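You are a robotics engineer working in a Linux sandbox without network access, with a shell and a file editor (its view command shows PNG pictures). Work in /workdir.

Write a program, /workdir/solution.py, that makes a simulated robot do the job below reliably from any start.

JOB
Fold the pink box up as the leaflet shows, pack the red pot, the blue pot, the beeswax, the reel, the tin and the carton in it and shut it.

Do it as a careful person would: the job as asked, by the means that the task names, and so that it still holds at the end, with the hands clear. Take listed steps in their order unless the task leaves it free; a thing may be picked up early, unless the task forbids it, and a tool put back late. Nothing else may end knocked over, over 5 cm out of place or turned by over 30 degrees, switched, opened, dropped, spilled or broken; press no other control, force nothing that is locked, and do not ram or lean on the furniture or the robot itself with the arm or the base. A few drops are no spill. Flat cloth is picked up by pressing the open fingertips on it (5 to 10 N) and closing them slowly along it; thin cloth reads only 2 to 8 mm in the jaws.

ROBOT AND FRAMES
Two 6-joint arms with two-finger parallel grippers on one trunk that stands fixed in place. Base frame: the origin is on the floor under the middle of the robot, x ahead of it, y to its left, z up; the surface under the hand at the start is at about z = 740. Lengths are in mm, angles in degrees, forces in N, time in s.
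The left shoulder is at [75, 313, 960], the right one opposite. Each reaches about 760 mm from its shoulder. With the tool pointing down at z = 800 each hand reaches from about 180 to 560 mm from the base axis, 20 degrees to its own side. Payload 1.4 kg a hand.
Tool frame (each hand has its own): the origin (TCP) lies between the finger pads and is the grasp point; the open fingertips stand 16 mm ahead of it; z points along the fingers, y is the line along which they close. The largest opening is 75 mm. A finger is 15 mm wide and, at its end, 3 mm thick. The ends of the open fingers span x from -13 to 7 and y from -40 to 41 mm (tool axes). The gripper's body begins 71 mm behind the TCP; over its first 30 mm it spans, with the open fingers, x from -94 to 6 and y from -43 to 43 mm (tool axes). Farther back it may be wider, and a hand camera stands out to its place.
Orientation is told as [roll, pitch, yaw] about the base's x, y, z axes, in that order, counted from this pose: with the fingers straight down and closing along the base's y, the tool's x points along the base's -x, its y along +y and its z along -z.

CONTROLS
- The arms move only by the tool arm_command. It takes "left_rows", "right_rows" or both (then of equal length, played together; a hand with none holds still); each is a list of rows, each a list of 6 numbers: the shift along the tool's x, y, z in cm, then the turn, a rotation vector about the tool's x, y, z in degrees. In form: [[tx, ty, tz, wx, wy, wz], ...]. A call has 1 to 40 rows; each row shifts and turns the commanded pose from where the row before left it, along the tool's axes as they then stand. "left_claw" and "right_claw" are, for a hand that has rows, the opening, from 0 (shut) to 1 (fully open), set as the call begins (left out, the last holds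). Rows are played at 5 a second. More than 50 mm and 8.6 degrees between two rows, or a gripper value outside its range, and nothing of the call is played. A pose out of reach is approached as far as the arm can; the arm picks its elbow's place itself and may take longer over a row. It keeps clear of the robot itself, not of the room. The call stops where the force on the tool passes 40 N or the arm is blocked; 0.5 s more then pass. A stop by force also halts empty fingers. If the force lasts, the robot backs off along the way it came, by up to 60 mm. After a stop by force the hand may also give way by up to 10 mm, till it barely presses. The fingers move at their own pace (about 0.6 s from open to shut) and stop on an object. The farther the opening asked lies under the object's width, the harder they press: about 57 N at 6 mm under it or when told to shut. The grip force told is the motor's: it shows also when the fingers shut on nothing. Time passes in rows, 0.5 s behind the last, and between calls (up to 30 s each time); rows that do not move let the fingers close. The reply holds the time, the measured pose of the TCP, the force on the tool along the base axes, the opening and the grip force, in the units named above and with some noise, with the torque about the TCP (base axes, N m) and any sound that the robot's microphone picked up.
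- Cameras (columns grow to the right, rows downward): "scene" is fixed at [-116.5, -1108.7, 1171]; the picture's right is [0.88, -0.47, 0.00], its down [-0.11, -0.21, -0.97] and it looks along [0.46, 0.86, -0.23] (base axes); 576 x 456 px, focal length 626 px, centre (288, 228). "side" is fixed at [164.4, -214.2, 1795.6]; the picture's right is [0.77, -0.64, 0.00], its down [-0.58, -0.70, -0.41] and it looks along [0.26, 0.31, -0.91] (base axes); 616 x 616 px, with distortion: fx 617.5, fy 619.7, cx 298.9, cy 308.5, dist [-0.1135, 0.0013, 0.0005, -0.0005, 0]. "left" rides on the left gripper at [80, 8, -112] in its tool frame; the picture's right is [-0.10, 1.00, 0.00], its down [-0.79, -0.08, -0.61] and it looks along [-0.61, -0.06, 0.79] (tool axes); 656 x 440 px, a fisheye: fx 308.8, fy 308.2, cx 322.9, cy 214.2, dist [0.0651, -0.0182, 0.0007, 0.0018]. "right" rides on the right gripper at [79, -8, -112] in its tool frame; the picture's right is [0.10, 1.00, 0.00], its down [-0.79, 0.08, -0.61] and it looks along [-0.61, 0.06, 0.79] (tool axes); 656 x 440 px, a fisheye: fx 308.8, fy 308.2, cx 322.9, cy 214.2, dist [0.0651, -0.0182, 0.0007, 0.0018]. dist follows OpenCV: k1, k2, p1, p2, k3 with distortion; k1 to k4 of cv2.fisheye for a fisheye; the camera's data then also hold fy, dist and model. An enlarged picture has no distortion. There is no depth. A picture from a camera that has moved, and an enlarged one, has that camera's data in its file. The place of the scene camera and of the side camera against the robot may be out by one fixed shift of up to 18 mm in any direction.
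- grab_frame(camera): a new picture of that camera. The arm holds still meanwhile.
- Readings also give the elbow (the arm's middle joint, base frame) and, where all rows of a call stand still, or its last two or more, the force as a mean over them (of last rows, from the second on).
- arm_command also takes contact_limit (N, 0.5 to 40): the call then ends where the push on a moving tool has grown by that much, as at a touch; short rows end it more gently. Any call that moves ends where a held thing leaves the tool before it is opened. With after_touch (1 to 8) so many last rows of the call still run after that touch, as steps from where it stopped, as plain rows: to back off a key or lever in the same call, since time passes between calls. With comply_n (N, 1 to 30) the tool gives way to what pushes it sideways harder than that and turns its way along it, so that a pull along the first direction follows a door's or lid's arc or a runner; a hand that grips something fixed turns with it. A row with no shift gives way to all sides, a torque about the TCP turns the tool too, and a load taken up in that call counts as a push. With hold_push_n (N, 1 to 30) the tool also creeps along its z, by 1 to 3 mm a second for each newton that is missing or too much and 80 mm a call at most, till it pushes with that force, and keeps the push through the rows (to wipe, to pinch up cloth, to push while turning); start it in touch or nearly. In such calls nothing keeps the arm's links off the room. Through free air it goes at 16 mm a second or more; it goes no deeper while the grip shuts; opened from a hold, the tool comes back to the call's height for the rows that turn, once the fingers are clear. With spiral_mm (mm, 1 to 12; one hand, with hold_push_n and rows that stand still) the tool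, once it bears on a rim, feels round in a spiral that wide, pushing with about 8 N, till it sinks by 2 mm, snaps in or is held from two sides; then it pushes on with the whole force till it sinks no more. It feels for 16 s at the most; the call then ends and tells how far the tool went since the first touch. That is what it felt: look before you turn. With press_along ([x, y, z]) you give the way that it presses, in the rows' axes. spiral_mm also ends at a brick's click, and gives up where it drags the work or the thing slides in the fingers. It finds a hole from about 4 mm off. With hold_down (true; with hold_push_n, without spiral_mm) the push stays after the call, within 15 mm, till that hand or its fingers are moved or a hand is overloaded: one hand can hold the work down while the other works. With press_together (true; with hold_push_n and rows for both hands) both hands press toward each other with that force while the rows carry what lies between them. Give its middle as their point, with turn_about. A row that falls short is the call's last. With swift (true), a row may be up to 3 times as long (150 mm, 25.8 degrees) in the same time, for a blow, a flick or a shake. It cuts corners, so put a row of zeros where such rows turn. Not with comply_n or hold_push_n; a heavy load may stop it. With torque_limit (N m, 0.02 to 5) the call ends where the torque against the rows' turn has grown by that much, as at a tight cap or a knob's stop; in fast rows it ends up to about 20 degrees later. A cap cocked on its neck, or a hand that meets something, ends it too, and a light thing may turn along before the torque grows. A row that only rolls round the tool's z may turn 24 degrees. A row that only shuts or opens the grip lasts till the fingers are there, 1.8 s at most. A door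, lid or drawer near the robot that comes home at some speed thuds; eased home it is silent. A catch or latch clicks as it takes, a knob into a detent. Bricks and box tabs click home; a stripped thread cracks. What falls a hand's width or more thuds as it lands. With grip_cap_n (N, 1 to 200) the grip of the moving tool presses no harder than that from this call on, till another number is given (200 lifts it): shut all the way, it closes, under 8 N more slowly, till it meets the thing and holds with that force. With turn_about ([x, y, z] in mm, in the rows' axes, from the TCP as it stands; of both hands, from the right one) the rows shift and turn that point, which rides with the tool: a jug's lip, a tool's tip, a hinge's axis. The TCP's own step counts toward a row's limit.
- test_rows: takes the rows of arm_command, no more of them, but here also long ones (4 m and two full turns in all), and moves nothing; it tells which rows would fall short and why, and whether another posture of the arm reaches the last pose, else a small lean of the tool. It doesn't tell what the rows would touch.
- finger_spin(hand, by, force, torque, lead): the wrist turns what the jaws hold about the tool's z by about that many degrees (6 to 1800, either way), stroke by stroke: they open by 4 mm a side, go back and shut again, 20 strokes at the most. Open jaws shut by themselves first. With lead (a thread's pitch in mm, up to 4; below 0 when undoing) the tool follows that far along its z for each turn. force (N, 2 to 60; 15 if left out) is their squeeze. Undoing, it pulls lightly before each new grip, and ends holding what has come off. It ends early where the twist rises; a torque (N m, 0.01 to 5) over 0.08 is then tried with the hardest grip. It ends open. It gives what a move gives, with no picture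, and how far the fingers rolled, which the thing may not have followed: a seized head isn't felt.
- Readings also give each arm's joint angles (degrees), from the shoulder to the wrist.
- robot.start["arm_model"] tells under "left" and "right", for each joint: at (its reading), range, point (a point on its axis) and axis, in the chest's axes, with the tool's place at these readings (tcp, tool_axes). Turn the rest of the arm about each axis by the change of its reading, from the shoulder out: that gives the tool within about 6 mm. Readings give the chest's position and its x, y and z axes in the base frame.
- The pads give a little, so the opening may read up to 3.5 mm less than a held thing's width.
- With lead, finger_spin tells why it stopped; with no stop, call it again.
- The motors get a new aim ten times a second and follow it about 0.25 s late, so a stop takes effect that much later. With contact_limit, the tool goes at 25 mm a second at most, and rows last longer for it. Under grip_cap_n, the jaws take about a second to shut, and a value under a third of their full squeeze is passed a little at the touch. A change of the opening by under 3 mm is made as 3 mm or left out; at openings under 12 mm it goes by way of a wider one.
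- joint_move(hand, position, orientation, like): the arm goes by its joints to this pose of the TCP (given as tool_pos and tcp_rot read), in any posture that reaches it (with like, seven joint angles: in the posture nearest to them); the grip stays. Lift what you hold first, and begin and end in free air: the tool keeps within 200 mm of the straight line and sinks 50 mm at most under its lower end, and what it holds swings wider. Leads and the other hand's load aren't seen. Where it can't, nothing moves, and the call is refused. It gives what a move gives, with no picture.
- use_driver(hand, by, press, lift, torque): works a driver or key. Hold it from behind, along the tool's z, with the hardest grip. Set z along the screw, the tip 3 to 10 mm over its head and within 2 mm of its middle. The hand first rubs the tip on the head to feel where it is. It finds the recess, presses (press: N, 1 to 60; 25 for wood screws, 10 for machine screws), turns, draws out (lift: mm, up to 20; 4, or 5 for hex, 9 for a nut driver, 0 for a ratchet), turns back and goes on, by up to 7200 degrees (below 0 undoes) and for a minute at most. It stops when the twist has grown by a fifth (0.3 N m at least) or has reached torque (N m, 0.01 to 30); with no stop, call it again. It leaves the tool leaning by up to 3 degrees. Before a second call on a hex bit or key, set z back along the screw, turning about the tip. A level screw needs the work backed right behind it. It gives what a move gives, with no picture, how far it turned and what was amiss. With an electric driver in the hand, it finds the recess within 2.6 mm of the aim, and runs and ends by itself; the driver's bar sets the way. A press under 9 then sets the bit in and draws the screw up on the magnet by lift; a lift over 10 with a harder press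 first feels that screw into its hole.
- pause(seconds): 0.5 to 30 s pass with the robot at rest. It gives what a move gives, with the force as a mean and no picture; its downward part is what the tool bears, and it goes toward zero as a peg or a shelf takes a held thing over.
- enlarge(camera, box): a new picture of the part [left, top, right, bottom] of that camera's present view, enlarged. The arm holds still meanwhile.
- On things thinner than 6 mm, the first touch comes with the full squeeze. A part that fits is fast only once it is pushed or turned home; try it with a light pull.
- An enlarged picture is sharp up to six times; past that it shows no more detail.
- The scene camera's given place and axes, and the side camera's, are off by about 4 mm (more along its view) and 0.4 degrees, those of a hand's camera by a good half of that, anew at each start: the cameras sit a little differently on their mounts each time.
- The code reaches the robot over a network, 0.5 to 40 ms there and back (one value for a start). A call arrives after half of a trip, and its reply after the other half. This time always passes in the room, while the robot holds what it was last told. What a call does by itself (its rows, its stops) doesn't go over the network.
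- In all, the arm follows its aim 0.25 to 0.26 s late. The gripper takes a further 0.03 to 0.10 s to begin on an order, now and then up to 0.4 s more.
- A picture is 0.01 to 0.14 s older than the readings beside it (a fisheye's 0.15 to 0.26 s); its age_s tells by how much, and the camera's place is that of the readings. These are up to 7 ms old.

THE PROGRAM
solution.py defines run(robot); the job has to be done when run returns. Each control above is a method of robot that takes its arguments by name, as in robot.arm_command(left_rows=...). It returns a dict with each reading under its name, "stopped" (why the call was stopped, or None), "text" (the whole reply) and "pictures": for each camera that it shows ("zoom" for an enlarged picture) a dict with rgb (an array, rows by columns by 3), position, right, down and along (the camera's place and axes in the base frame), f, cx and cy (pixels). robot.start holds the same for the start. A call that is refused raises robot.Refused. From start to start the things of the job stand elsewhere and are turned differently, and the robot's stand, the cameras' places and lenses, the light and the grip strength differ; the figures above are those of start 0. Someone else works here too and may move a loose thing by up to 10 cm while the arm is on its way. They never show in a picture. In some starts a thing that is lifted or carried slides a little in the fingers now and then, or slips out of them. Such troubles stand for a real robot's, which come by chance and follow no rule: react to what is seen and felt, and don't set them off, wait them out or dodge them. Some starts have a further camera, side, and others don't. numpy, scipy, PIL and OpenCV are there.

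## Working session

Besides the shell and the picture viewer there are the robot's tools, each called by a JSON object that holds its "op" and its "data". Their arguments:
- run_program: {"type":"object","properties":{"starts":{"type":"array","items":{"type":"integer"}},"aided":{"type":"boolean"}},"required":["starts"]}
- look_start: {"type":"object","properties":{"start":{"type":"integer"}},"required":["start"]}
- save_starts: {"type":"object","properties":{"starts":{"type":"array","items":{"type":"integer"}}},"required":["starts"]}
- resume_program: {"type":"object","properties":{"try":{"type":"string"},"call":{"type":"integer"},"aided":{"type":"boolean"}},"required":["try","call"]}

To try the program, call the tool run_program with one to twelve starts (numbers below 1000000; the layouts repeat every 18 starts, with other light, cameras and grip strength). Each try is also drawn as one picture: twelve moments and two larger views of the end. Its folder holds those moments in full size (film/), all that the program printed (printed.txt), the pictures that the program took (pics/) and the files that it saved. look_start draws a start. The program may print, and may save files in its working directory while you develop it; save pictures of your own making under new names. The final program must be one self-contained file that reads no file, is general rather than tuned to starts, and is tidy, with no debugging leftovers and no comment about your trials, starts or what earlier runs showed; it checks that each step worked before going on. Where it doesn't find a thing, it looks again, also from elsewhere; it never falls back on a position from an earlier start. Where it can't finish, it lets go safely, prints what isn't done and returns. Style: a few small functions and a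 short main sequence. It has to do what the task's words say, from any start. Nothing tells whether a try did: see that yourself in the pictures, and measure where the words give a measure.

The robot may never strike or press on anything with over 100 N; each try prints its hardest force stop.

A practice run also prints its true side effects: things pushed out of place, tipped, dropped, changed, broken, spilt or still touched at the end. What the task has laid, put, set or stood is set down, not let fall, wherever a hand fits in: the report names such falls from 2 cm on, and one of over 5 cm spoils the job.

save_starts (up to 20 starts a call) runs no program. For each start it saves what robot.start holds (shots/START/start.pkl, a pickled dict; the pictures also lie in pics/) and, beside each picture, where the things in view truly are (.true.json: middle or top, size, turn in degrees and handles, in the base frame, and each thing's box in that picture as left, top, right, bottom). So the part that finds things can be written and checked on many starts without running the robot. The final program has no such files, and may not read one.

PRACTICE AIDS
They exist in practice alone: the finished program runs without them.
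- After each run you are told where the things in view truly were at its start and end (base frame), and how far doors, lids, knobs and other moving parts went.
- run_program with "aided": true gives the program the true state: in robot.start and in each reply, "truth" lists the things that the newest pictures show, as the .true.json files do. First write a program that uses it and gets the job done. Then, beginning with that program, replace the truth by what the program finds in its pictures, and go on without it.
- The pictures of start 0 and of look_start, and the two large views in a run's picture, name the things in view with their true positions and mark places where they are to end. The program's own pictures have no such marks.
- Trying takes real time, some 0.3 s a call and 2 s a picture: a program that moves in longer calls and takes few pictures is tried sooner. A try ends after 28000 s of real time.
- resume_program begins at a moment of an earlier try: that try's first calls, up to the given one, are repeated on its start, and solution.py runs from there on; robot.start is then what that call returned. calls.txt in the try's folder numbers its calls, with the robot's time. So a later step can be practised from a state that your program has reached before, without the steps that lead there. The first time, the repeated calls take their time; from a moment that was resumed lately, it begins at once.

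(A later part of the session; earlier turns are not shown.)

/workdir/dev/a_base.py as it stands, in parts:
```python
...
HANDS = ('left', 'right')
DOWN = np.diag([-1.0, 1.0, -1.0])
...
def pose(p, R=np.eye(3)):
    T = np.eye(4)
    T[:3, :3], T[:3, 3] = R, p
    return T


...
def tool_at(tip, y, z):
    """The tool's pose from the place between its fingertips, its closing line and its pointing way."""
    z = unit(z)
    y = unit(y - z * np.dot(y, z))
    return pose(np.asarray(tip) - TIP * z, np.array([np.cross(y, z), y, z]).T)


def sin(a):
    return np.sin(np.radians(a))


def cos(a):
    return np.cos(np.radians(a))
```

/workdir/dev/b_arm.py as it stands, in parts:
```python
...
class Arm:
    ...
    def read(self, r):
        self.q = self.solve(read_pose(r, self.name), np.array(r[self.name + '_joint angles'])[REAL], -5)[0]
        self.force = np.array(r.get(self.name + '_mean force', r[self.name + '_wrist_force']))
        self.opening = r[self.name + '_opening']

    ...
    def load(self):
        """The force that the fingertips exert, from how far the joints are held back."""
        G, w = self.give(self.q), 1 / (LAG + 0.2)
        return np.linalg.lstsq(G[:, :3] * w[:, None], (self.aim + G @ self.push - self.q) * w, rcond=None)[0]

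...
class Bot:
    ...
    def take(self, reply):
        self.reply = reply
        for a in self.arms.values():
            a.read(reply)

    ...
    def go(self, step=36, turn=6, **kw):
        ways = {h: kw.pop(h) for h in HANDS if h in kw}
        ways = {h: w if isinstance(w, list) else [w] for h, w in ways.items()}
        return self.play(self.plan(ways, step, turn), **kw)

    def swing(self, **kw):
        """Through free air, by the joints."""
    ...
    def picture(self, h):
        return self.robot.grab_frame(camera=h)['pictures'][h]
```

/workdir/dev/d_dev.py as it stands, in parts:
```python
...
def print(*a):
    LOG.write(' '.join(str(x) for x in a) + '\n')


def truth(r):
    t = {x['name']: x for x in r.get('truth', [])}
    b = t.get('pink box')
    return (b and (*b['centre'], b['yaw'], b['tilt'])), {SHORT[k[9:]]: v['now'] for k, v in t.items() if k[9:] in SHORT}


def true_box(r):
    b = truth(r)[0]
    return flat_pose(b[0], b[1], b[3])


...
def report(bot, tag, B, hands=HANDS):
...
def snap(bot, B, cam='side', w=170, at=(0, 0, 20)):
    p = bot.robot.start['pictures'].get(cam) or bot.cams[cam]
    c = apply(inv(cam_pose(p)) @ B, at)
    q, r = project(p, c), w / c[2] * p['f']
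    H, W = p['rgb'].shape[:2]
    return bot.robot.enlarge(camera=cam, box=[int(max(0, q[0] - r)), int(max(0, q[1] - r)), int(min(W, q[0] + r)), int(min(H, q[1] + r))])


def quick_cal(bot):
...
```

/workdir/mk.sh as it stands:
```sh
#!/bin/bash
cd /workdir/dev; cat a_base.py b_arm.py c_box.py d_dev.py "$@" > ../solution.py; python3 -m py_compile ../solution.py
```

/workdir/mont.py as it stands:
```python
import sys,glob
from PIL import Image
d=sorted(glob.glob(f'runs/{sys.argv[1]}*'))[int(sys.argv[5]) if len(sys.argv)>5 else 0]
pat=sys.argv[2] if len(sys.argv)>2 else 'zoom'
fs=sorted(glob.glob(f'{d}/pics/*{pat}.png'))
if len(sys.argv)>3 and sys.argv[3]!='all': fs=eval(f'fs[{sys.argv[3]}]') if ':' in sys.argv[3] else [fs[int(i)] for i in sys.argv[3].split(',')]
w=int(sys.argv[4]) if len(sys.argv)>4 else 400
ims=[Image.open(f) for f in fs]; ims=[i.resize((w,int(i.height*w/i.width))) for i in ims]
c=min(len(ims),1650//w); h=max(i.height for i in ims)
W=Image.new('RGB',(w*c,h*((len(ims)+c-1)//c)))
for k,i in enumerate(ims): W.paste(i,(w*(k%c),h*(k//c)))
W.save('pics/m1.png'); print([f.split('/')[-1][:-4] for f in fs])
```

```bash
cd /workdir && cat runs/014*/log.txt | cut -c1-200; python3 mont.py 014
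```

```text
left [-0.1 -1.   1.7 -2.1 -1.3 -1.3  0.7 -0.9 -0.6  0.2 -0.1 -0.1] 0.76
right [ 1.8 -2.4  3.2 -4.6  1.8  0.6  0.4  3.5  2.2  0.3 -0.2 -0.1] 1.36
down       t=32 | r tip [ 93.  -40.6   2.7] d [-0.1 -0.7  1.7] F [  2.9   0.3 -25.4] L [  2.6   0.4 -20.5] o74 | (369.0, -75.0, 741.0, -10.0, 0) {}
shut       t=34 | r tip [ 92.1 -40.4   3.2] d [ 1.5 -0.4  2.1] F [ -1.7  -1.6 -22.2] L [  2.2   0.4 -20.3] o70 | (370.0, -76.0, 741.0, -10.0, 0) {}
13.4
phi10      t=36 | r tip [ 88.  -40.9   9.7] d [-0.5 -1.1  0.7] F [ -1.5  -0.8 -22.2] L [  2.4   0.3 -18.3] o69 | (370.0, -76.0, 741.0, -10.0, 0) {'side+': 18}
phi20      t=38 | r tip [ 77.9 -43.5  10.3] d [-8.6 -3.6 -4.3] F [  0.5  -1.  -20.7] L [  2.7   0.2 -17.7] o44 | (372.0, -76.0, 741.0, -10.0, 0) {'side+': 4}
phi25      t=41 | r tip [ 61.5 -44.    2.5] d [-12.8  -4.1  -9.7] F [  2.2  -0.1 -19.2] L [  2.1  -0.4 -18.1] o0 | (377.0, -76.0, 741.0, -9.0, 0) {'side+': 4}
rel        t=47 | r tip [ 92.3 -41.7  71.3] d [-0.8 -1.8 -1.7] F [-1.2 -1.   0.8] L [-0.2  0.2  1.8] o75 | (368.0, -72.0, 741.0, -10.0, 0) {'side+': 4}
down       t=53 | r tip [ 93.  -42.    2.7] d [ 0.  -2.1  1.7] F [  3.4   0.7 -24.2] L [  2.6   0.7 -21.6] o74 | (368.0, -72.0, 741.0, -10.0, 0) {'side+': 4}
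shut       t=55 | r tip [ 91.7 -41.2   3.3] d [ 1.2 -1.3  2.2] F [ -1.7  -1.6 -22.1] L [  2.1   0.5 -20.4] o70 | (370.0, -72.0, 741.0, -10.0, 0) {'side+': 7}
12.5
phi10      t=57 | r tip [ 87.6 -42.4   9.8] d [-0.9 -2.5  0.8] F [ -1.9  -1.1 -21.1] L [  2.    0.4 -17.4] o68 | (370.0, -72.0, 741.0, -10.0, 0) {'side+': 26}
phi20      t=59 | r tip [ 87.  -43.6  14. ] d [ 0.8 -3.7 -0.6] F [ -0.9  -0.3 -20. ] L [  0.5   0.4 -16.9] o60 | (369.0, -72.0, 741.0, -10.0, 0) {'side+': 39}
phi25      t=61 | r tip [ 89.9 -43.9  13.9] d [ 8.6 -4.  -1.6] F [ -3.5   0.  -15.9] L [ -3.    0.4 -15.3] o44 | (364.0, -69.0, 741.0, -11.0, 0) {'side+': 33}
phi30      t=62 | r tip [ 87.  -45.5  14.7] d [13.9 -5.6  0.8] F [ -4.7   1.1 -16.9] L [ -4.9   1.  -15.8] o44 | (364.0, -69.0, 741.0, -11.0, 0) {'side+': 39}
phi35      t=64 | r tip [ 84.7 -46.8  15.7] d [12.7 -6.9  0.3] F [ -7.3   0.6 -14.4] L [ -6.    1.1 -14.8] o44 | (364.0, -69.0, 741.0, -11.0, 0) {'side+': 44}
phi40      t=65 | r tip [ 81.5 -46.8  16.6] d [10.6 -6.8 -0.2] F [ -6.2   1.6 -16.2] L [ -6.2   1.  -14.8] o44 | (362.0, -68.0, 741.0, -11.0, 0) {'side+': 48}
rel        t=73 | r tip [ 89.9 -41.9  75.1] d [-3.2 -2.   2.1] F [0.2 0.5 1.5] L [-0.   0.   1.2] o75 | (352.0, -64.0, 741.0, -12.0, 0) {'side+': 23}
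down       t=79 | r tip [ 86.6 -40.2   3.8] d [-2.8 -0.3  0.8] F [ -0.4  -0.6 -25. ] L [  3.2   0.1 -18.8] o75 | (352.0, -64.0, 741.0, -12.0, 0) {'side+': 23}
shut       t=80 | r tip [ 84.5 -39.8   3.9] d [-2.4  0.1  0.9] F [ -1.   -0.8 -23.1] L [  3.1   0.  -19.2] o71 | (352.0, -64.0, 741.0, -12.0, 0) {'side+': 24}
14.0
phi10      t=82 | r tip [ 81.1 -41.1   9.1] d [-4.2 -1.2  0. ] F [ -0.9  -1.1 -21.1] L [  3.3   0.3 -19.3] o68 | (352.0, -64.0, 741.0, -12.0, 0) {'side+': 40}
phi20      t=85 | r tip [ 82.7 -41.4  12.7] d [ 0.4 -1.5 -1.7] F [ -0.6  -0.1 -18.6] L [  0.4  -0.  -16.5] o50 | (348.0, -62.0, 741.0, -13.0, 0) {'side+': 52}
phi25      t=86 | r tip [ 83.1 -41.4  13.2] d [ 9.8 -1.5 -0.3] F [ -3.1  -0.2 -16.9] L [ -2.9   0.3 -15.4] o42 | (343.0, -59.0, 741.0, -13.0, 0) {'side+': 51}
phi30      t=88 | r tip [ 80.9 -42.8  14.6] d [12.3 -2.9  1.3] F [ -4.7   0.2 -16.6] L [ -4.8   0.5 -14.9] o42 | (343.0, -59.0, 741.0, -13.0, 0) {'side+': 57}
phi35      t=90 | r tip [ 78.5 -42.7  16.1] d [10.9 -2.8  1.4] F [ -5.9   1.4 -14.7] L [ -4.9   0.4 -15.3] o41 | (343.0, -58.0, 741.0, -13.0, 0) {'side+': 62}
phi40      t=91 | r tip [ 76.4 -44.7  16.4] d [10.  -4.8  0.4] F [ -5.3   1.7 -18. ] L [ -5.9   0.3 -15.3] o41 | (342.0, -58.0, 741.0, -13.0, 0) {'side+': 67}
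rel        t=98 | r tip [ 89.2 -41.2  75.6] d [-0.3 -1.3  2.6] F [-0.6 -0.1  0.9] L [ 0.   0.1 -0. ] o75 | (332.0, -54.0, 741.0, -15.0, 0) {'side+': 35}
down       t=104 | r tip [ 80.8 -42.1   3.3] d [-3.7 -2.2  0.3] F [  1.3   1.2 -25.5] L [  3.3   0.2 -18.3] o75 | (332.0, -54.0, 741.0, -15.0, 0) {'side+': 35}
shut       t=106 | r tip [ 70.6 -42.4   3. ] d [-11.4  -2.5   0. ] F [  0.7  -0.1 -23. ] L [  4.5  -0.  -19.6] o53 | (332.0, -54.0, 741.0, -15.0, 0) {'side+': 63}
4.2
phi10      t=108 | r tip [ 60.6 -44.3   5.9] d [-10.8  -4.4  -1.6] F [  0.1  -1.2 -21. ] L [  3.8   0.4 -19. ] o34 | (332.0, -54.0, 741.0, -15.0, 0) {'side+': 99}
phi20      t=110 | r tip [ 62.2 -44.5   6.9] d [ 0.8 -4.7 -1.7] F [  0.1   0.  -19.7] L [ -0.4   0.2 -18.8] o18 | (330.0, -53.0, 741.0, -15.0, 0) {'side+': 112}
pinch      t=113 | r tip [ 67.7 -43.    5. ] d [-8.8 -3.1  1.1] F [  4.9   2.1 -14.9] L [  2.7   0.1 -13.1] o2 | (323.0, -49.0, 741.0, -16.0, 0) {'side+': 109}
over30     t=115 | r tip [ 66.9 -43.6   4.5] d [-9.3 -3.7  0.2] F [  2.   -1.6 -11.6] L [  2.9   0.1 -11.8] o2 | (323.0, -50.0, 741.0, -15.0, 0) {'side+': 119}
[0.09, 0.03, -0.17]
[-0.24, 0.03, -0.02]
rest       t=121 | r tip [ 74.8 -37.7  12.3] d [-4.4  2.2  2.8] F [0.4 0.1 0.2] L [ 0.6 -0.5 -1.1] o37 | (323.0, -50.0, 742.0, -15.0, 0) {'side+': 65, 'front': 1}
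pinch      t=125 | r tip [ 80.9 -39.6   8.2] d [4.5 0.3 6.3] F [ -4.8  -1.8 -12.9] L [ -1.   -0.  -11.8] o2 | (324.0, -51.0, 742.0, -15.0, 0) {'side+': 66, 'front': 1}
over40     t=131 | r tip [ 73.9 -46.7   4.4] d [-2.1 -6.8 -0.3] F [  1.1   2.3 -14.3] L [-0.1  0.5 -9.5] o2 | (324.0, -51.0, 741.0, -15.0, 0) {'side+': 130}
[0.49, 0.02, 0.1]
[-0.34, 0.02, 0.07]
rest       t=137 | r tip [ 76.2 -41.3   8.9] d [-1.8 -1.4 -1.5] F [ 0.4 -0.   1.3] L [0.2 0.2 0.8] o37 | (323.0, -51.0, 742.0, -14.0, 0) {'side+': 71, 'front': 1}
pinch      t=141 | r tip [ 78.5 -39.1   5.2] d [2.  0.8 3.1] F [ -3.6  -3.3 -12.4] L [ -0.4   0.1 -10.6] o2 | (319.0, -50.0, 742.0, -15.0, 0) {'side+': 72, 'front': 1}
over50     t=147 | r tip [ 75.1 -41.7   5.5] d [-0.6 -1.8  0.6] F [ -3.6   3.4 -24.1] L [-2.3  1.8 -2.6] o5 | (318.0, -47.0, 741.0, -14.0, 0) {'side+': 129}
[1.05, 2.7, -0.34]
[-0.22, 0.04, 0.01]
rest       t=153 | r tip [ 76.3 -39.5  11.7] d [-0.4  0.3  0.7] F [-1.2 -1.6  1.6] L [ 0.1 -0.1 -0.1] o37 | (318.0, -44.0, 742.0, -14.0, 0) {'side+': 73, 'front': 1}
pinch      t=158 | r tip [ 78.8 -45.4   6.1] d [ 2.3 -5.5  3.9] F [ -1.3   2.9 -15.1] L [ -0.5   0.5 -11.6] o2 | (314.0, -43.0, 741.0, -14.0, 0) {'side+': 73, 'front': 1}
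over60     t=164 | r tip [ 75.9 -45.5   6.4] d [ 0.6 -5.5  1.2] F [ -1.3   5.4 -26.8] L [-1.8  2.5 -4.6] o6 | (313.0, -40.0, 741.0, -12.0, 0) {'side+': 139, 'fear+': -10, 'bear+': -10}
[1.37, 3.02, -0.25]
[-0.25, -0.03, 0.04]
rest       t=170 | r tip [ 76.4 -37.7  11.8] d [1.2 2.1 0.5] F [-1.2 -0.8  1.4] L [ 0.1 -0.1 -0.8] o37 | (309.0, -36.0, 742.0, -13.0, 0) {'side+': 78, 'fear+': -1, 'bear+': -1}
pinch      t=175 | r tip [ 78.7 -42.2   6.7] d [ 2.1 -2.3  4.3] F [  1.7   5.  -14.2] L [ -0.2   0.2 -12. ] o2 | (311.0, -35.0, 741.0, -13.0, 0) {'side+': 78, 'fear+': -1, 'bear+': -1}
   stop: None [('right hand out of reach, approached as far as the arm can', "row 28 (row 28: the arm would meet the robot's body; short by 2.0 mm and 3.0 degrees)")]
over70     t=181 | r tip [ 77.2 -41.1   7.9] d [0. 0. 0.] F [ -0.3   3.8 -26.3] L [0. 0. 0.] o8 | (311.0, -32.0, 741.0, -11.0, 0) {'side+': 142, 'fear+': -16, 'bear+': -16}
[1.23, 3.17, -0.37]
[0.67, -0.41, 0.02]
rest       t=187 | r tip [ 93.1 -38.6  11.5] d [19.4  1.2  0.1] F [ -0.9  -1.3 -15.7] L [-4.4 -0.2 -2.9] o36 | (313.0, -31.0, 741.0, -10.0, 0) {'side+': 81, 'fear+': -3, 'bear+': -3}
wait       t=211 | (308.0, -34.0, 742.0, -12.0, 0) {'fear+': -3, 'side+': 81, 'bear+': -3}
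wait       t=232 | (308.0, -34.0, 741.0, -12.0, 0) {'fear+': -3, 'side+': 80, 'bear+': -3}
wait       t=252 | (308.0, -34.0, 741.0, -12.0, 0) {'fear+': -3, 'side+': 79, 'bear+': -3}
['033_zoom', '053_zoom', '073_zoom', '088_zoom', '092_zoom', '100_zoom', '108_zoom', '116_zoom', '123_zoom', '135_zoom']
```

```bash
cd /workdir && cat > dev/e6.py <<'EOF'

UP = np.array([0, 0, 1.0])
U, V = np.array([1.0, 0, 0]), np.array([0, 1.0, 0])
SIDE = {'left': 1, 'right': -1}


def state(bot):
    return true_box(bot.reply), truth(bot.reply)[1]


def finger(B, tip, y, z, at=0.0, force=(0, 0, 0)):
    """A waypoint in the box's frame: the point `at` along the closing line lies at tip and exerts force."""
    T = B @ tool_at(tip, y, z)
    T = T @ pose([0, -at, 0])
    F = B[:3, :3] @ np.asarray(force, float)
    return T, np.r_[F, np.cross(T[:3, 1] * at, F)]


def hold(bot, h, u, v, lean=30, press=16):
    B, _ = state(bot)
    z = -UP * cos(lean) - SIDE[h] * V * sin(lean)
    at = lambda height, f=0: finger(B, [u, v, height], V, z, 0, [0, 0, -f])
    bot.swing(**{h: at(100)[0], h + '_claw': 0})
    bot.go(**{h: [at(15), at(3), at(3, press)]}, step=20, hold=1)
    report(bot, 'hold', B, [h])


def let_go(bot, h):
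    T = bot.arms[h].now
    bot.go(**{h: [bot.arms[h].goal, pose([0, 0, 100]) @ T]}, step=25)


def raise_side(bot, h, s, peak, v=-20, tilt=25):
    B, ang = state(bot)
    name = 'side' + '+-'[s < 0]
    o, e = s * U, SIDE[h] * V
    roll = 6
    y = -SIDE[h] * -U
    n = o * cos(roll) - UP * sin(roll)
    y = n * np.sign(n @ y)
    z = -(UP * cos(roll) + o * sin(roll)) * cos(tilt) - e * sin(tilt)
    side = 37.5 * np.sign(n @ y)
    hinge = o * 76.5 + [0, v, 1.5]
    def at(r, t, push=0, turn=0, off=0, dz=0, down=0):
        w, m = o * cos(t) + UP * sin(t), UP * cos(t) - o * sin(t)
        return finger(B, hinge + r * w - off * m + UP * (dz + 5.5 * sin(tilt)), y, z, side, -push * w + turn * m - down * UP)
    th = ang[name]
    if th < 15:
        bot.swing(**{h: at(54, 0, dz=70)[0], h + '_claw': 1})
        bot.go(**{h: [at(54, 0, dz=8), at(54, 0, dz=-1.5, down=3)]}, step=15, hold=1)
        report(bot, 'down', B, [h])
        bot.go(**{h: at(48, 0, 7, dz=-1.5, down=2)}, hold=1)
        report(bot, 'edge', B)
        bot.go(**{h: [at(48, t, 7, 1.5, 1.5) for t in (5, 15, 25, 35, 45)] + [at(46, 55, 3, 2, 2), at(40, 70, 0, 2, 3)]})
        report(bot, 'lifted', B)
    else:
        p = 48 * cos(th) + 10
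        bot.swing(**{h: at(p, 0, dz=80)[0], h + '_claw': 1})
        bot.go(**{h: at(p, 0, dz=max(3, 48 * sin(th) - 15))}, step=20)
    if state(bot)[1][name] > 40:
        for t in (90, 120, 145, peak):
            bot.go(**{h: at(36, t, 0, 2, 1.5)}, step=6, hold=1)
            report(bot, f'at {t}', B, [h])
        snap(bot, B, 'scene'); bot.picture(h)
        bot.go(**{h: [at(38, 130, off=1.5), at(44, 100, off=1.5), at(48, 70, off=5), at(70, 75)]}, step=10)
    else:
        bot.go(**{h: pose([0, 0, 60]) @ bot.arms[h].now})
    report(bot, 'rest', B, [h])


def run(robot):
    bot = Bot(robot)
    B = quick_cal(bot)
    bot.swing(right=pose([280, -330, 900], DOWN))
    hold(bot, 'left', 0, 45)
    for s in (1, -1):
        for peak in (150, 158, 165):
            raise_side(bot, 'right', s, peak)
            if state(bot)[1]['side' + '+-'[s < 0]] > 86: break
    snap(bot, B, 'scene')
EOF
./mk.sh e6.py
```

```text
(no output)
```

{"op": "run_program", "data": {"starts": [4], "aided": true}}

```text
start 4: the program ran to its end; ended at 86 s after 52 calls; force stops 0; side effects: kit box is still touched; picture: runs/015_start4/film.png
truly, at the start (base frame, mm): pink box middle [369.0, -75.0, 741.0], turned -10.0 degrees; red pot middle [560.0, 60.0, 751.0], turned -143.0 degrees; pink box inside top [369.0, -74.0, 743.0], turned -10.0 degrees; blue pot middle [561.0, -37.0, 751.0], turned -4.0 degrees; beeswax middle [541.0, -313.0, 749.0], turned 22.0 degrees; reel middle [577.0, 238.0, 750.0], turned 22.0 degrees; tin middle [576.0, -145.0, 749.0], turned -73.0 degrees; carton middle [666.0, -89.0, 750.0], turned -138.0 degrees; pink box left back ear middle [288.0, 45.0, 741.0], turned to 0.0 degrees (shut 90.0, open 0.0); pink box left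 lid wing middle [316.0, 146.0, 741.0], turned to 0.0 degrees (shut 90.0, open 0.0); pink box back wall middle [387.0, 29.0, 741.0], turned to -0.0 degrees (shut 90.0, open 0.0); pink box lid middle [405.0, 128.0, 741.0], turned to 0.0 degrees (shut 90.0, open 0.0); pink box left side middle [270.0, -58.0, 741.0], turned to -0.0 degrees (shut 90.0, open 0.0); pink box lid flap middle [421.0, 222.0, 741.0], turned to 0.0 degrees (shut 90.0, open 0.0); pink box right lid wing middle [494.0, 115.0, 741.0], turned to 0.0 degrees (shut 90.0, open 0.0); pink box right back ear middle [486.0, 11.0, 741.0], turned to 0.0 degrees (shut 90.0, open 0.0)
truly, at the end (base frame, mm): pink box middle [357.0, -77.0, 741.0], turned -16.0 degrees; red pot middle [560.0, 60.0, 751.0], turned -143.0 degrees; pink box inside top [357.0, -75.0, 743.0], turned -16.0 degrees; blue pot middle [561.0, -37.0, 751.0], turned -4.0 degrees; beeswax middle [541.0, -313.0, 749.0], turned 22.0 degrees; reel middle [577.0, 238.0, 750.0], turned 22.0 degrees; tin middle [576.0, -145.0, 749.0], turned -73.0 degrees; carton middle [666.0, -89.0, 750.0], turned -138.0 degrees; pink box back wall middle [385.0, 25.0, 742.0], turned to 0.2 degrees (shut 90.0, open 0.0); pink box left back ear middle [288.0, 52.0, 742.0], turned to 0.2 degrees (shut 90.0, open 0.0); pink box left side middle [260.0, -50.0, 742.0], turned to 0.4 degrees (shut 90.0, open 0.0); pink box right back ear middle [482.0, -2.0, 742.0], turned to 0.1 degrees (shut 90.0, open 0.0); pink box right side middle [454.0, -103.0, 742.0], turned to 0.1 degrees (shut 90.0, open 0.0); pink box lid middle [412.0, 122.0, 742.0], turned to -0.2 degrees (shut 90.0, open 0.0); pink box front wall middle [329.0, -178.0, 742.0], turned to 0.3 degrees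 (shut 90.0, open 0.0); pink box left front ear middle [231.0, -153.0, 742.0], turned to -0.0 degrees (shut 90.0, open 0.0)
truly, parts that move: pink box left back ear turns from 90 (shut) to 0 (open) degrees: 0 at the start, 0 to 0.2 on the way, 0.2 at the end; pink box left lid wing turns from 90 (shut) to 0 (open) degrees: 0 at the start, 0 to 0 on the way, 0 at the end; pink box back wall turns from 90 (shut) to 0 (open) degrees: -0 at the start, -0 to 0.2 on the way, 0.2 at the end; pink box lid turns from 90 (shut) to 0 (open) degrees: 0 at the start, -0.2 to 0 on the way, -0.2 at the end; pink box left side turns from 90 (shut) to 0 (open) degrees: -0 at the start, -0 to 0.8 on the way, 0.4 at the end; pink box lid flap turns from 90 (shut) to 0 (open) degrees: 0 at the start, 0 to 0 on the way, 0 at the end; pink box right lid wing turns from 90 (shut) to 0 (open) degrees: 0 at the start, 0 to 0 on the way, 0 at the end; pink box right back ear turns from 90 (shut) to 0 (open) degrees: 0 at the start, 0 to 0.1 on the way, 0.1 at the end
```

```bash
cd /workdir && cat runs/015*/log.txt | cut -c1-290; python3 mont.py 015
```

```text
left [-0.1 -0.9  1.7 -2.2 -1.2 -1.3  0.7 -0.7 -0.6  0.2 -0.1 -0.1] 0.76
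right [ 1.8 -2.4  3.2 -4.7  1.7  0.5  0.6  3.5  2.2  0.3 -0.2 -0.1] 1.3
hold       t=32 | l tip [-2.3 46.1  0.6] d [-2.3  1.2 -2.4] F [  0.3  -0.7 -19.7] L [ -0.2  -0.2 -17.8] o0 | (369.0, -76.0, 741.0, -10.0, 0) {}
down       t=38 | r tip [ 88.1 -21.7   8.6] d [-5.3 -1.7  2.3] F [ 0.8  1.5 -7.3] L [ 0.5  0.6 -3.7] o74 | (369.0, -76.0, 741.0, -10.0, 0) {}
edge       t=39 | l tip [-2.5 46.8  0.7] d [-2.4  0.9 -2.3] F [  0.3  -1.2 -19.8] L [ -0.4  -0.2 -18.2] o0 | r tip [ 82.2 -22.4   7.6] d [-5.2 -2.4  1.4] F [-8.2  0.9 -3.6] L [-7.2 -0.2 -1. ] o75 | (369.0, -76.0, 741.0, -10.0, 0) {}
lifted     t=42 | l tip [-8.  46.2  0.8] d [-7.9  0.3 -2.2] F [  0.4   0.1 -21.3] L [  0.3  -0.3 -19.3] o0 | r tip [ 41.6 -22.9  41.7] d [-14.2  -2.9  -2.6] F [-2.1 -0.8  1.6] L [ 0.1  0.3 -0.1] o74 | (360.0, -74.0, 741.0, -13.0, 0) {}
rest       t=43 | r tip [ 41.9 -21.9 100.6] d [ 0.1  0.8 -1.1] F [2.6 1.5 1.3] L [-0.1 -0.4  0.9] o74 | (360.0, -74.0, 741.0, -13.0, 0) {}
down       t=46 | r tip [ 89.8 -22.9   7.9] d [-3.5 -3.   1.6] F [-0.2  0.6 -9.5] L [ 0.   0.6 -2.9] o74 | (360.0, -74.0, 741.0, -13.0, 0) {}
edge       t=48 | l tip [-1.2 45.8  0.8] d [-7.9 -0.1 -2.2] F [  0.9  -1.4 -20.7] L [  0.2  -0.2 -19.4] o0 | r tip [ 82.2 -23.9   7.4] d [-5.2 -3.9  1.2] F [-5.8  0.9 -3. ] L [-7.1  0.2 -1.3] o75 | (360.0, -74.0, 741.0, -13.0, 0) {}
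lifted     t=51 | l tip [-5.9 45.3  1. ] d [-12.6  -0.6  -2. ] F [  2.   -1.8 -20.3] L [  0.8  -0.4 -20.2] o0 | r tip [ 42.8 -22.8  42.9] d [-13.1  -2.9  -1.4] F [-2.7 -1.5  0.4] L [-0.1  0.2  0.2] o74 | (352.0, -73.0, 741.0, -17.0, 0) {}
rest       t=52 | r tip [ 43.3 -22.6 101.6] d [ 0.3  0.2 -1.3] F [1.2 0.4 1.4] L [-0.2 -0.3  0.5] o74 | (352.0, -73.0, 741.0, -17.0, 0) {}
down       t=55 | r tip [ 90.  -23.5   7.5] d [-3.3 -3.5  1.3] F [-0.6 -0.4 -9.6] L [ 0.1  0.9 -3.4] o74 | (352.0, -73.0, 741.0, -17.0, 0) {}
edge       t=56 | l tip [-1.1 46.1  1. ] d [-12.5  -1.6  -2. ] F [  1.1  -1.  -20.6] L [  0.9  -0.4 -20.3] o0 | r tip [ 81.9 -24.4   7.2] d [-5.5 -4.5  0.9] F [-6.1  1.9 -4. ] L [-6.7  0.8 -2.2] o75 | (352.0, -73.0, 741.0, -17.0, 0) {}
lifted     t=59 | l tip [-3.6 45.8  0.9] d [-15.   -1.9  -2.1] F [  1.1  -2.1 -20.4] L [  1.3  -0.4 -20.6] o0 | r tip [ 41.2 -24.1  42.9] d [-14.7  -4.2  -1.4] F [-1.  -0.2  0.9] L [-0.  -0.   0.2] o74 | (348.0, -72.0, 741.0, -19.0, 0) {}
rest       t=60 | r tip [ 40.6 -24.  103.6] d [-0.8 -0.   0.7] F [0.8 0.4 0.7] L [-0.1 -0.5  0.7] o74 | (348.0, -72.0, 741.0, -19.0, 0) {}
down       t=64 | r tip [-97.  -31.7  -0.2] d [ -3.9 -11.8  -6.5] F [-0.1  0.6 -3.5] L [ 0.2  0.2 -0. ] o74 | (348.0, -72.0, 741.0, -19.0, 0) {}
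edge       t=65 | l tip [-0.6 45.9  0.8] d [-14.5  -2.5  -2.2] F [  0.7  -2.3 -20.3] L [  1.1  -0.3 -20.5] o0 | r tip [-83.6 -29.4   1.8] d [ 3.5 -9.5 -4.5] F [7.4 0.7 0. ] L [ 6.   1.1 -0.9] o75 | (348.0, -72.0, 741.0, -19.0, 0) {'side-': 1}
lifted     t=68 | l tip [ 2.4 45.   0.8] d [-11.4  -3.5  -2.2] F [  1.7  -0.8 -19.8] L [  0.5   0.1 -20.4] o0 | r tip [-45.6 -15.4  47.8] d [10.   4.5  3.5] F [ 2.7  2.4 -1. ] L [-0.2 -0.4  1.5] o74 | (353.0, -74.0, 741.0, -17.0, 0) {}
rest       t=69 | r tip [-43.3 -13.5 108.7] d [2.3 1.7 0.9] F [-0.5  0.3  2.3] L [-0.5 -0.1  0.1] o74 | (353.0, -74.0, 741.0, -17.0, 0) {}
down       t=72 | r tip [-97.9 -31.    0. ] d [ -4.8 -11.1  -6.3] F [ 1.   0.1 -3.3] L [0.5 0.1 0.1] o74 | (353.0, -75.0, 741.0, -17.0, 0) {}
edge       t=74 | l tip [-1.2 45.2  0.7] d [-11.4  -3.1  -2.3] F [  0.7  -1.2 -18.5] L [  0.5   0.1 -20.4] o0 | r tip [-86.3 -28.    3. ] d [ 0.9 -8.1 -3.3] F [7.6 2.1 0.3] L [ 6.8  1.3 -2.2] o75 | (353.0, -75.0, 741.0, -17.0, 0) {}
lifted     t=77 | l tip [ 0.9 44.6  0.9] d [-9.2 -3.8 -2.1] F [  1.   -0.8 -18.8] L [  0.1   0.4 -20.1] o0 | r tip [-45.4 -15.   47.9] d [10.2  4.9  3.5] F [ 3.   2.7 -0.1] L [-0.3 -0.7  2. ] o74 | (356.0, -76.0, 741.0, -16.0, 0) {}
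rest       t=78 | r tip [-41.8 -13.6 111.3] d [3.5 1.2 3.4] F [ 0.6 -1.1  1.3] L [ 0.1  0.9 -2.3] o74 | (356.0, -76.0, 741.0, -16.0, 0) {}
down       t=81 | r tip [-96.4 -30.3  -0.2] d [ -3.3 -10.5  -6.5] F [ 0.2  0.3 -4.5] L [0.1 0.2 0.4] o74 | (356.0, -76.0, 741.0, -16.0, 0) {}
edge       t=82 | l tip [-1.7 45.6  0.8] d [-9.3 -3.7 -2.2] F [  1.   -1.6 -19.3] L [  0.1   0.4 -20.1] o0 | r tip [-90.2 -27.    0.6] d [-3.1 -7.1 -5.7] F [9.6 2.2 2.7] L [ 6.8 -0.1  1.7] o75 | (356.0, -76.0, 741.0, -16.0, 0) {}
lifted     t=85 | l tip [-1.  45.9  0.9] d [-8.6 -3.4 -2.1] F [  1.8  -0.3 -19.5] L [  0.1   0.3 -20.2] o0 | r tip [-44.8 -13.8  49.3] d [10.8  6.1  4.9] F [ 1.3 -0.5 -1. ] L [-0.2 -0.5  1.2] o74 | (357.0, -77.0, 741.0, -16.0, 0) {}
rest       t=86 | r tip [-43.4 -13.4 111. ] d [1.3 0.2 1.7] F [0.2 0.6 1.5] L [-0.3  0.1 -0.2] o74 | (357.0, -77.0, 741.0, -16.0, 0) {}
['065_zoom']
```

```bash
cd /workdir && cat >> dev/d_dev.py <<'EOF'


class Counted:
    def __init__(self, robot, n=0, start=None):
        self.r, self.n, self.start = robot, n, start or robot.start

    def __getattr__(self, k):
        def call(**kw):
            self.n += 1
            return getattr(self.r, k)(**kw)
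        return call


def checkpoint(bot, name):
    bot.take(bot.robot.pause(seconds=0.5))
    keep = {k: v for k, v in bot.__dict__.items() if k not in ('robot', 'arms') and not hasattr(v, '__dict__')}
    pickle.dump((bot.robot.n, bot.robot.start, {h: a.__dict__ for h, a in bot.arms.items()}, keep), open(f'ck_{name}.pkl', 'wb'))
    print('CHECKPOINT', name, bot.robot.n)


def resume(robot, run, name):
    import glob
    n, start, arms, keep = pickle.load(open(glob.glob(f'/workdir/runs/{run}*/ck_{name}.pkl')[0], 'rb'))
    bot = Bot(Counted(robot, n, start))
    bot.__dict__.update(keep)
    for h in HANDS:
        bot.arms[h].__dict__.update(arms[h])
    bot.take(robot.start)
    return bot
EOF
python3 - <<'EOF'
s=open('/workdir/dev/e6.py').read()
s=s.replace("bot = Bot(robot)","bot = Bot(Counted(robot))")
i=s.index("    for s in (1, -1):")
s=s[:i]+"""    checkpoint(bot, 'held')
    for tilt, roll, N in ((25, 6, 7), (25, 0, 7), (0, 6, 7), (25, 6, 4)):
        print(tilt, roll, N)
        raise_side(bot, 'right', 1, 150, -20, tilt, roll, N)
"""
s=s.replace("tilt=25):","tilt=25, roll=6, N=7):").replace("    roll = 6\n","").replace("press=16","press=22").replace("at(54,","at(58,").replace("at(48, 0, 7,","at(48, 0, N,")
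s=s.replace("""        bot.go(**{h: [at(48, t, 7, 1.5, 1.5) for t in (5, 15, 25, 35, 45)] + [at(46, 55, 3, 2, 2), at(40, 70, 0, 2, 3)]})
""","""        for t in (3, 6, 10, 15, 25, 35, 45):
            bot.go(**{h: at(48, t, N, t / 20, 1.5)})
            report(bot, f't{t}', B, [h])
            if t == 6: bot.picture(h)
            if t > 6 and state(bot)[1][name] < t / 3: break
        else:
            bot.go(**{h: [at(46, 55, 3, 2, 2), at(40, 70, 0, 2, 3)]})
""")
open('/workdir/dev/e6.py','w').write(s)
EOF
./mk.sh e6.py
```

```text
(no output)
```

{"op": "run_program", "data": {"starts": [4], "aided": true}}

```text
start 4: the program ran to its end; ended at 72 s after 54 calls; force stops 0; side effects: kit box is still touched; picture: runs/016_start4/film.png
truly, at the start (base frame, mm): pink box middle [369.0, -75.0, 741.0], turned -10.0 degrees; red pot middle [560.0, 60.0, 751.0], turned -143.0 degrees; pink box inside top [369.0, -74.0, 743.0], turned -10.0 degrees; blue pot middle [561.0, -37.0, 751.0], turned -4.0 degrees; beeswax middle [541.0, -313.0, 749.0], turned 22.0 degrees; reel middle [577.0, 238.0, 750.0], turned 22.0 degrees; tin middle [576.0, -145.0, 749.0], turned -73.0 degrees; carton middle [666.0, -89.0, 750.0], turned -138.0 degrees; pink box left back ear middle [288.0, 45.0, 741.0], turned to 0.0 degrees (shut 90.0, open 0.0); pink box left lid wing middle [316.0, 146.0, 741.0], turned to 0.0 degrees (shut 90.0, open 0.0); pink box back wall middle [387.0, 29.0, 741.0], turned to -0.0 degrees (shut 90.0, open 0.0); pink box lid middle [405.0, 128.0, 741.0], turned to 0.0 degrees (shut 90.0, open 0.0); pink box left side middle [270.0, -58.0, 741.0], turned to -0.0 degrees (shut 90.0, open 0.0); pink box lid flap middle [421.0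, 222.0, 741.0], turned to 0.0 degrees (shut 90.0, open 0.0); pink box right lid wing middle [494.0, 115.0, 741.0], turned to 0.0 degrees (shut 90.0, open 0.0); pink box right back ear middle [486.0, 11.0, 741.0], turned to 0.0 degrees (shut 90.0, open 0.0)
truly, at the end (base frame, mm): pink box middle [368.0, -76.0, 741.0], turned -10.0 degrees; red pot middle [560.0, 60.0, 751.0], turned -143.0 degrees; pink box inside top [369.0, -74.0, 743.0], turned -10.0 degrees; blue pot middle [561.0, -37.0, 751.0], turned -4.0 degrees; beeswax middle [541.0, -313.0, 749.0], turned 22.0 degrees; reel middle [577.0, 238.0, 750.0], turned 22.0 degrees; tin middle [576.0, -145.0, 749.0], turned -73.0 degrees; carton middle [666.0, -89.0, 750.0], turned -138.0 degrees; pink box back wall middle [387.0, 28.0, 742.0], turned to 0.2 degrees (shut 90.0, open 0.0); pink box right side middle [468.0, -93.0, 742.0], turned to 0.6 degrees (shut 90.0, open 0.0); pink box right front ear middle [448.0, -199.0, 742.0], turned to 0.0 degrees (shut 90.0, open 0.0); pink box left back ear middle [288.0, 46.0, 742.0], turned to 0.1 degrees (shut 90.0, open 0.0); pink box right back ear middle [486.0, 10.0, 742.0], turned to 0.2 degrees (shut 90.0, open 0.0); pink box left side middle [269.0, -58.0, 742.0], turned to 0.1 degrees (shut 90.0, open 0.0); pink box front wall middle [350.0, -180.0, 742.0], turned to 0.0 degrees (shut 90.0, open 0.0); pink box lid middle [405.0, 127.0, 742.0], turned to -0.2 degrees (shut 90.0, open 0.0)
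truly, parts that move: pink box left back ear turns from 90 (shut) to 0 (open) degrees: 0 at the start, 0 to 0.1 on the way, 0.1 at the end; pink box left lid wing turns from 90 (shut) to 0 (open) degrees: 0 at the start, 0 to 0 on the way, 0 at the end; pink box back wall turns from 90 (shut) to 0 (open) degrees: -0 at the start, -0 to 0.2 on the way, 0.2 at the end; pink box lid turns from 90 (shut) to 0 (open) degrees: 0 at the start, -0.2 to 0 on the way, -0.2 at the end; pink box left side turns from 90 (shut) to 0 (open) degrees: -0 at the start, -0 to 0.1 on the way, 0.1 at the end; pink box lid flap turns from 90 (shut) to 0 (open) degrees: 0 at the start, 0 to 0 on the way, 0 at the end; pink box right lid wing turns from 90 (shut) to 0 (open) degrees: 0 at the start, 0 to 0 on the way, 0 at the end; pink box right back ear turns from 90 (shut) to 0 (open) degrees: 0 at the start, 0 to 0.2 on the way, 0.2 at the end
```

```bash
cd /workdir && cat runs/016*/log.txt | cut -c1-290; tail -3 runs/016*/calls.txt | cut -c1-200; grep -n pause runs/016*/calls.txt | cut -c1-100
```

```text
left [-0.  -0.9  1.8 -2.3 -1.2 -1.2  1.3 -0.6 -1.2  0.2 -0.1 -0.1] 0.71
right [ 1.8 -2.4  3.2 -4.7  1.8  0.6  0.5  3.6  2.3  0.4 -0.2 -0.1] 1.33
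hold       t=33 | l tip [-4.8 46.9 -1.6] d [-4.9  1.9 -4.6] F [ -0.1  -2.9 -25.6] L [ -0.1   0.2 -22.6] o0 | (369.0, -76.0, 741.0, -10.0, 0) {}
CHECKPOINT held 22
25 6 7
down       t=39 | r tip [ 92.4 -22.2   8.3] d [-5.  -2.2  2.1] F [ 2.4  0.9 -7.6] L [ 0.2  0.4 -3.1] o74 | (369.0, -76.0, 741.0, -10.0, 0) {}
edge       t=41 | l tip [-5.1 47.7 -1.7] d [-5.   1.7 -4.7] F [ -0.7  -1.3 -25.4] L [ -0.2   0.1 -23.2] o0 | r tip [ 82.5 -22.2   7.7] d [-4.9 -2.3  1.4] F [-6.6  2.2 -3.3] L [-6.9  0.2 -2.5] o75 | (369.0, -76.0, 741.0, -10.0, 0) {}
t3         t=42 | r tip [ 82.5 -22.1   7.9] d [-4.9 -2.1 -0.9] F [-6.4  0.3  0.4] L [-6.8 -0.1  0.5] o75 | (369.0, -76.0, 741.0, -10.0, 0) {}
t6         t=43 | r tip [ 82.2 -22.2   8.6] d [-5.1 -2.3 -2.7] F [-4.9  1.   0.8] L [-6.8 -0.1  0.4] o75 | (369.0, -76.0, 741.0, -10.0, 0) {'side+': 1}
t10        t=43 | r tip [ 82.3 -22.4   9.6] d [-4.6 -2.5 -5. ] F [-6.2  1.8  1.3] L [-6.9 -0.2  0.5] o75 | (369.0, -76.0, 741.0, -10.0, 0) {'side+': 2}
lifted     t=43 | l tip [-5.4 47.6 -1.5] d [-5.2  1.7 -4.6] F [  0.3  -1.8 -26.1] L [ -0.2   0.1 -23.4] o0 | r tip [ 82.3 -22.4   9.6] d [-4.6 -2.5 -5. ] F [-6.2  1.8  1.3] L [-6.9 -0.2  0.5] o75 | (369.0, -76.0, 741.0, -10.0, 0) {'side+': 2}
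rest       t=45 | r tip [ 79.2 -18.4  69.4] d [-3.4  3.9 -0.2] F [-0.3 -0.2  1.3] L [ 0.4 -0.9  1.1] o74 | (369.0, -76.0, 741.0, -10.0, 0) {}
25 0 7
down       t=48 | r tip [ 95.3 -21.8   6.6] d [-1.9 -1.8  4.3] F [ 0.   0.9 -8.5] L [ 0.3  0.9 -4.3] o74 | (369.0, -76.0, 741.0, -10.0, 0) {}
edge       t=50 | l tip [-5.3 47.6 -1.6] d [-5.1  1.7 -4.6] F [ -0.8  -1.7 -26.3] L [ -0.3   0.1 -23.5] o0 | r tip [ 77.1 -22.5   5.9] d [-10.1  -2.6   3.5] F [-5.5  0.1 -6.2] L [-6.   0.4 -3.1] o75 | (369.0, -76.0, 741.0, -10.0, 0) {}
t3         t=51 | r tip [ 71.4 -21.8   7.2] d [-15.8  -1.8   2.4] F [-5.1 -0.5 -3.7] L [-5.   0.3 -1.5] o75 | (369.0, -76.0, 741.0, -10.0, 0) {}
t6         t=51 | r tip [ 67.4 -21.7   7.4] d [-19.7  -1.8   0. ] F [-3.5  0.1 -3.6] L [-4.6  0.  -0.7] o75 | (369.0, -76.0, 741.0, -10.0, 0) {}
t10        t=52 | r tip [ 61.3 -22.3   8.5] d [-25.4  -2.4  -2.2] F [-4.8 -1.2 -2.8] L [-4.1 -0.2 -0.2] o75 | (369.0, -76.0, 741.0, -10.0, 0) {}
lifted     t=52 | l tip [-5.4 47.6 -1.6] d [-5.2  1.6 -4.6] F [  0.1  -1.5 -24.9] L [ -0.3   0.2 -23.6] o0 | r tip [ 61.3 -22.3   8.5] d [-25.4  -2.4  -2.2] F [-4.8 -1.2 -2.8] L [-4.1 -0.2 -0.2] o75 | (369.0, -76.0, 741.0, -10.0, 0) {}
rest       t=54 | r tip [ 59.3 -20.1  69.9] d [-2.2  2.1  1.3] F [-3.5 -1.4  1.9] L [ 0.5 -0.2 -1.1] o74 | (369.0, -76.0, 741.0, -10.0, 0) {}
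0 6 7
down       t=57 | r tip [ 99.1 -21.9   7. ] d [ 1.7 -1.9  3.1] F [-0.6  1.7 -6.5] L [-0.5  0.2 -3.5] o74 | (369.0, -76.0, 741.0, -10.0, 0) {}
edge       t=59 | l tip [-5.5 47.3 -1.5] d [-5.4  1.3 -4.5] F [  0.2  -2.9 -25.2] L [ -0.6  -0.3 -26.3] o0 | r tip [ 84.8 -28.3   7.9] d [-2.6 -8.4  4. ] F [-6.3  3.1 -1.6] L [-7.   0.9 -2.1] o75 | (369.0, -76.0, 741.0, -10.0, 0) {}
t3         t=60 | r tip [ 84.9 -28.8   8.8] d [-2.5 -8.9  2.4] F [-6.7  2.1  1.5] L [-7.   1.2 -0.1] o75 | (369.0, -76.0, 741.0, -10.0, 0) {'side+': 1}
t6         t=61 | r tip [ 84.9 -28.7   8.7] d [-2.4 -8.8 -0.2] F [-6.3  2.8  0.7] L [-7.1  1.2  0.4] o75 | (369.0, -76.0, 741.0, -10.0, 0) {'side+': 1}
t10        t=61 | r tip [ 84.8 -28.8   9. ] d [-2.1 -8.9 -3.2] F [-5.9  2.6  1.4] L [-7.2  1.2  1. ] o75 | (369.0, -76.0, 741.0, -10.0, 0) {'side+': 1}
lifted     t=61 | l tip [-5.6 47.2 -1.5] d [-5.5  1.2 -4.5] F [  0.2  -2.6 -25.4] L [ -0.6  -0.3 -26.2] o0 | r tip [ 84.8 -28.8   9. ] d [-2.1 -8.9 -3.2] F [-5.9  2.6  1.4] L [-7.2  1.2  1. ] o75 | (369.0, -76.0, 741.0, -10.0, 0) {'side+': 1}
rest       t=63 | r tip [ 82.7 -28.9  68.1] d [-2.3 -0.2 -0.9] F [ 0.2 -0.7  1.5] L [ 0.1 -0.   0.6] o74 | (368.0, -76.0, 741.0, -10.0, 0) {}
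25 6 4
down       t=67 | r tip [ 92.4 -23.4   8.2] d [-5.  -3.4  2. ] F [ 3.3  2.7 -8.3] L [ 0.3  0.8 -4. ] o74 | (368.0, -76.0, 741.0, -10.0, 0) {}
edge       t=68 | l tip [-4.5 47.3 -1.5] d [-5.3  1.1 -4.5] F [  0.3  -3.  -25.7] L [ -0.6  -0.3 -26.2] o0 | r tip [ 84.4 -22.8   7.8] d [-3.  -2.9  1.5] F [-5.1  1.3 -2.9] L [-4.3  0.2 -2.4] o75 | (368.0, -76.0, 741.0, -10.0, 0) {}
t3         t=69 | r tip [ 84.  -22.6   8.8] d [-3.4 -2.7  0. ] F [-5.   0.   2.3] L [-3.9  0.1  0.1] o75 | (368.0, -76.0, 741.0, -10.0, 0) {'side+': 1}
t6         t=70 | r tip [ 83.9 -22.7   8.7] d [-3.4 -2.7 -2.6] F [-3.9  1.1  1.5] L [-4.  -0.1  0.7] o75 | (368.0, -76.0, 741.0, -10.0, 0) {'side+': 1}
t10        t=70 | r tip [ 83.8 -22.6   9.2] d [-3.2 -2.7 -5.4] F [-4.4  0.6  3. ] L [-4.3 -0.4  1.7] o75 | (368.0, -76.0, 741.0, -10.0, 0) {'side+': 2}
lifted     t=70 | l tip [-4.6 47.3 -1.5] d [-5.4  1.1 -4.5] F [ -0.4  -2.9 -25.6] L [ -0.6  -0.3 -26.2] o0 | r tip [ 83.8 -22.6   9.2] d [-3.2 -2.7 -5.4] F [-4.4  0.6  3. ] L [-4.3 -0.4  1.7] o75 | (368.0, -76.0, 741.0, -10.0, 0) {'side+': 2}
rest       t=72 | r tip [ 83.9 -21.7  67.7] d [-0.1  0.8 -1.5] F [2.  0.7 2.1] L [ 0.  -0.2  0.4] o74 | (368.0, -76.0, 741.0, -10.0, 0) {'side+': 1}
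52 69.7 s grab_frame
53 70.4 s arm_command
54 71.5 s arm_command
22:22 33.7 s pause
```

```bash
cd /workdir && python3 - <<'EOF'
s=open('/workdir/dev/e6.py').read()
i=s.index("def run(robot)")
s=s[:i]+"""def run(robot):
    bot = resume(robot, '016', 'held')
    for tilt, roll, N in ((25, 6, 7), (0, 6, 10), (25, 6, 10), (25, 15, 10)):
        print(tilt, roll, N)
        raise_side(bot, 'right', 1, 150, -20, tilt, roll, N)
        if state(bot)[1]['side+'] > 40: break
"""
s=s.replace("(3, 6, 10, 15, 25, 35, 45)","(6, 10, 15, 20, 25, 30, 35, 45)").replace("t > 6 and state(bot)[1][name] < t / 3","t > 20 and state(bot)[1][name] < 2").replace("if t == 6: bot.picture(h)","pass")
open('/workdir/dev/e6.py','w').write(s)
EOF
./mk.sh e6.py
```

```text
(no output)
```

{"op": "resume_program", "data": {"try": "016_start4", "call": 22, "aided": true}}

```text
start 4: the program ran to its end; ended at 84 s after 41 calls; force stops 0; side effects: kit box is still touched; picture: runs/017_start4/film.png
truly, at the start (base frame, mm): pink box middle [369.0, -75.0, 741.0], turned -10.0 degrees; red pot middle [560.0, 60.0, 751.0], turned -143.0 degrees; pink box inside top [369.0, -74.0, 743.0], turned -10.0 degrees; blue pot middle [561.0, -37.0, 751.0], turned -4.0 degrees; beeswax middle [541.0, -313.0, 749.0], turned 22.0 degrees; reel middle [577.0, 238.0, 750.0], turned 22.0 degrees; tin middle [576.0, -145.0, 749.0], turned -73.0 degrees; carton middle [666.0, -89.0, 750.0], turned -138.0 degrees; pink box left back ear middle [288.0, 45.0, 741.0], turned to 0.0 degrees (shut 90.0, open 0.0); pink box left lid wing middle [316.0, 146.0, 741.0], turned to 0.0 degrees (shut 90.0, open 0.0); pink box back wall middle [387.0, 29.0, 741.0], turned to -0.0 degrees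 (shut 90.0, open 0.0); pink box lid middle [405.0, 128.0, 741.0], turned to 0.0 degrees (shut 90.0, open 0.0); pink box left side middle [270.0, -58.0, 741.0], turned to -0.0 degrees (shut 90.0, open 0.0); pink box lid flap middle [421.0, 222.0, 741.0], turned to 0.0 degrees (shut 90.0, open 0.0); pink box right lid wing middle [494.0, 115.0, 741.0], turned to 0.0 degrees (shut 90.0, open 0.0); pink box right back ear middle [486.0, 11.0, 741.0], turned to 0.0 degrees (shut 90.0, open 0.0)
truly, at the end (base frame, mm): pink box middle [337.0, -68.0, 741.0], turned -24.0 degrees; red pot middle [560.0, 60.0, 751.0], turned -143.0 degrees; pink box inside top [338.0, -67.0, 743.0], turned -24.0 degrees; blue pot middle [561.0, -37.0, 751.0], turned -4.0 degrees; beeswax middle [541.0, -313.0, 749.0], turned 22.0 degrees; reel middle [577.0, 238.0, 750.0], turned 22.0 degrees; tin middle [576.0, -145.0, 749.0], turned -73.0 degrees; carton middle [666.0, -89.0, 750.0], turned -138.0 degrees; pink box back wall middle [379.0, 29.0, 742.0], turned to 0.3 degrees (shut 90.0, open 0.0); pink box left back ear middle [287.0, 68.0, 742.0], turned to 0.1 degrees (shut 90.0, open 0.0); pink box right back ear middle [471.0, -12.0, 742.0], turned to 0.9 degrees (shut 90.0, open 0.0); pink box left side middle [245.0, -28.0, 742.0], turned to 0.1 degrees (shut 90.0, open 0.0); pink box right side middle [429.0, -108.0, 741.0], turned to 0.1 degrees (shut 90.0, open 0.0); pink box front wall middle [295.0, -165.0, 742.0], turned to 0.5 degrees (shut 90.0, open 0.0); pink box right front ear middle [386.0, -207.0, 742.0], turned to 0.3 degrees (shut 90.0, open 0.0); pink box wall top middle [284.0, -190.0, 742.0], turned to -0.0 degrees (shut 90.0, open 0.0)
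truly, parts that move: pink box left back ear turns from 90 (shut) to 0 (open) degrees: 0 at the start, 0 to 0.1 on the way, 0.1 at the end; pink box left lid wing turns from 90 (shut) to 0 (open) degrees: 0 at the start, 0 to 0 on the way, 0 at the end; pink box back wall turns from 90 (shut) to 0 (open) degrees: -0 at the start, -0 to 0.3 on the way, 0.3 at the end; pink box lid turns from 90 (shut) to 0 (open) degrees: 0 at the start, -0.3 to 0 on the way, -0.3 at the end; pink box left side turns from 90 (shut) to 0 (open) degrees: -0 at the start, -0 to 0.1 on the way, 0.1 at the end; pink box lid flap turns from 90 (shut) to 0 (open) degrees: 0 at the start, 0 to 0 on the way, 0 at the end; pink box right lid wing turns from 90 (shut) to 0 (open) degrees: 0 at the start, 0 to 0 on the way, 0 at the end; pink box right back ear turns from 90 (shut) to 0 (open) degrees: 0 at the start, 0 to 0.9 on the way, 0.9 at the end
```

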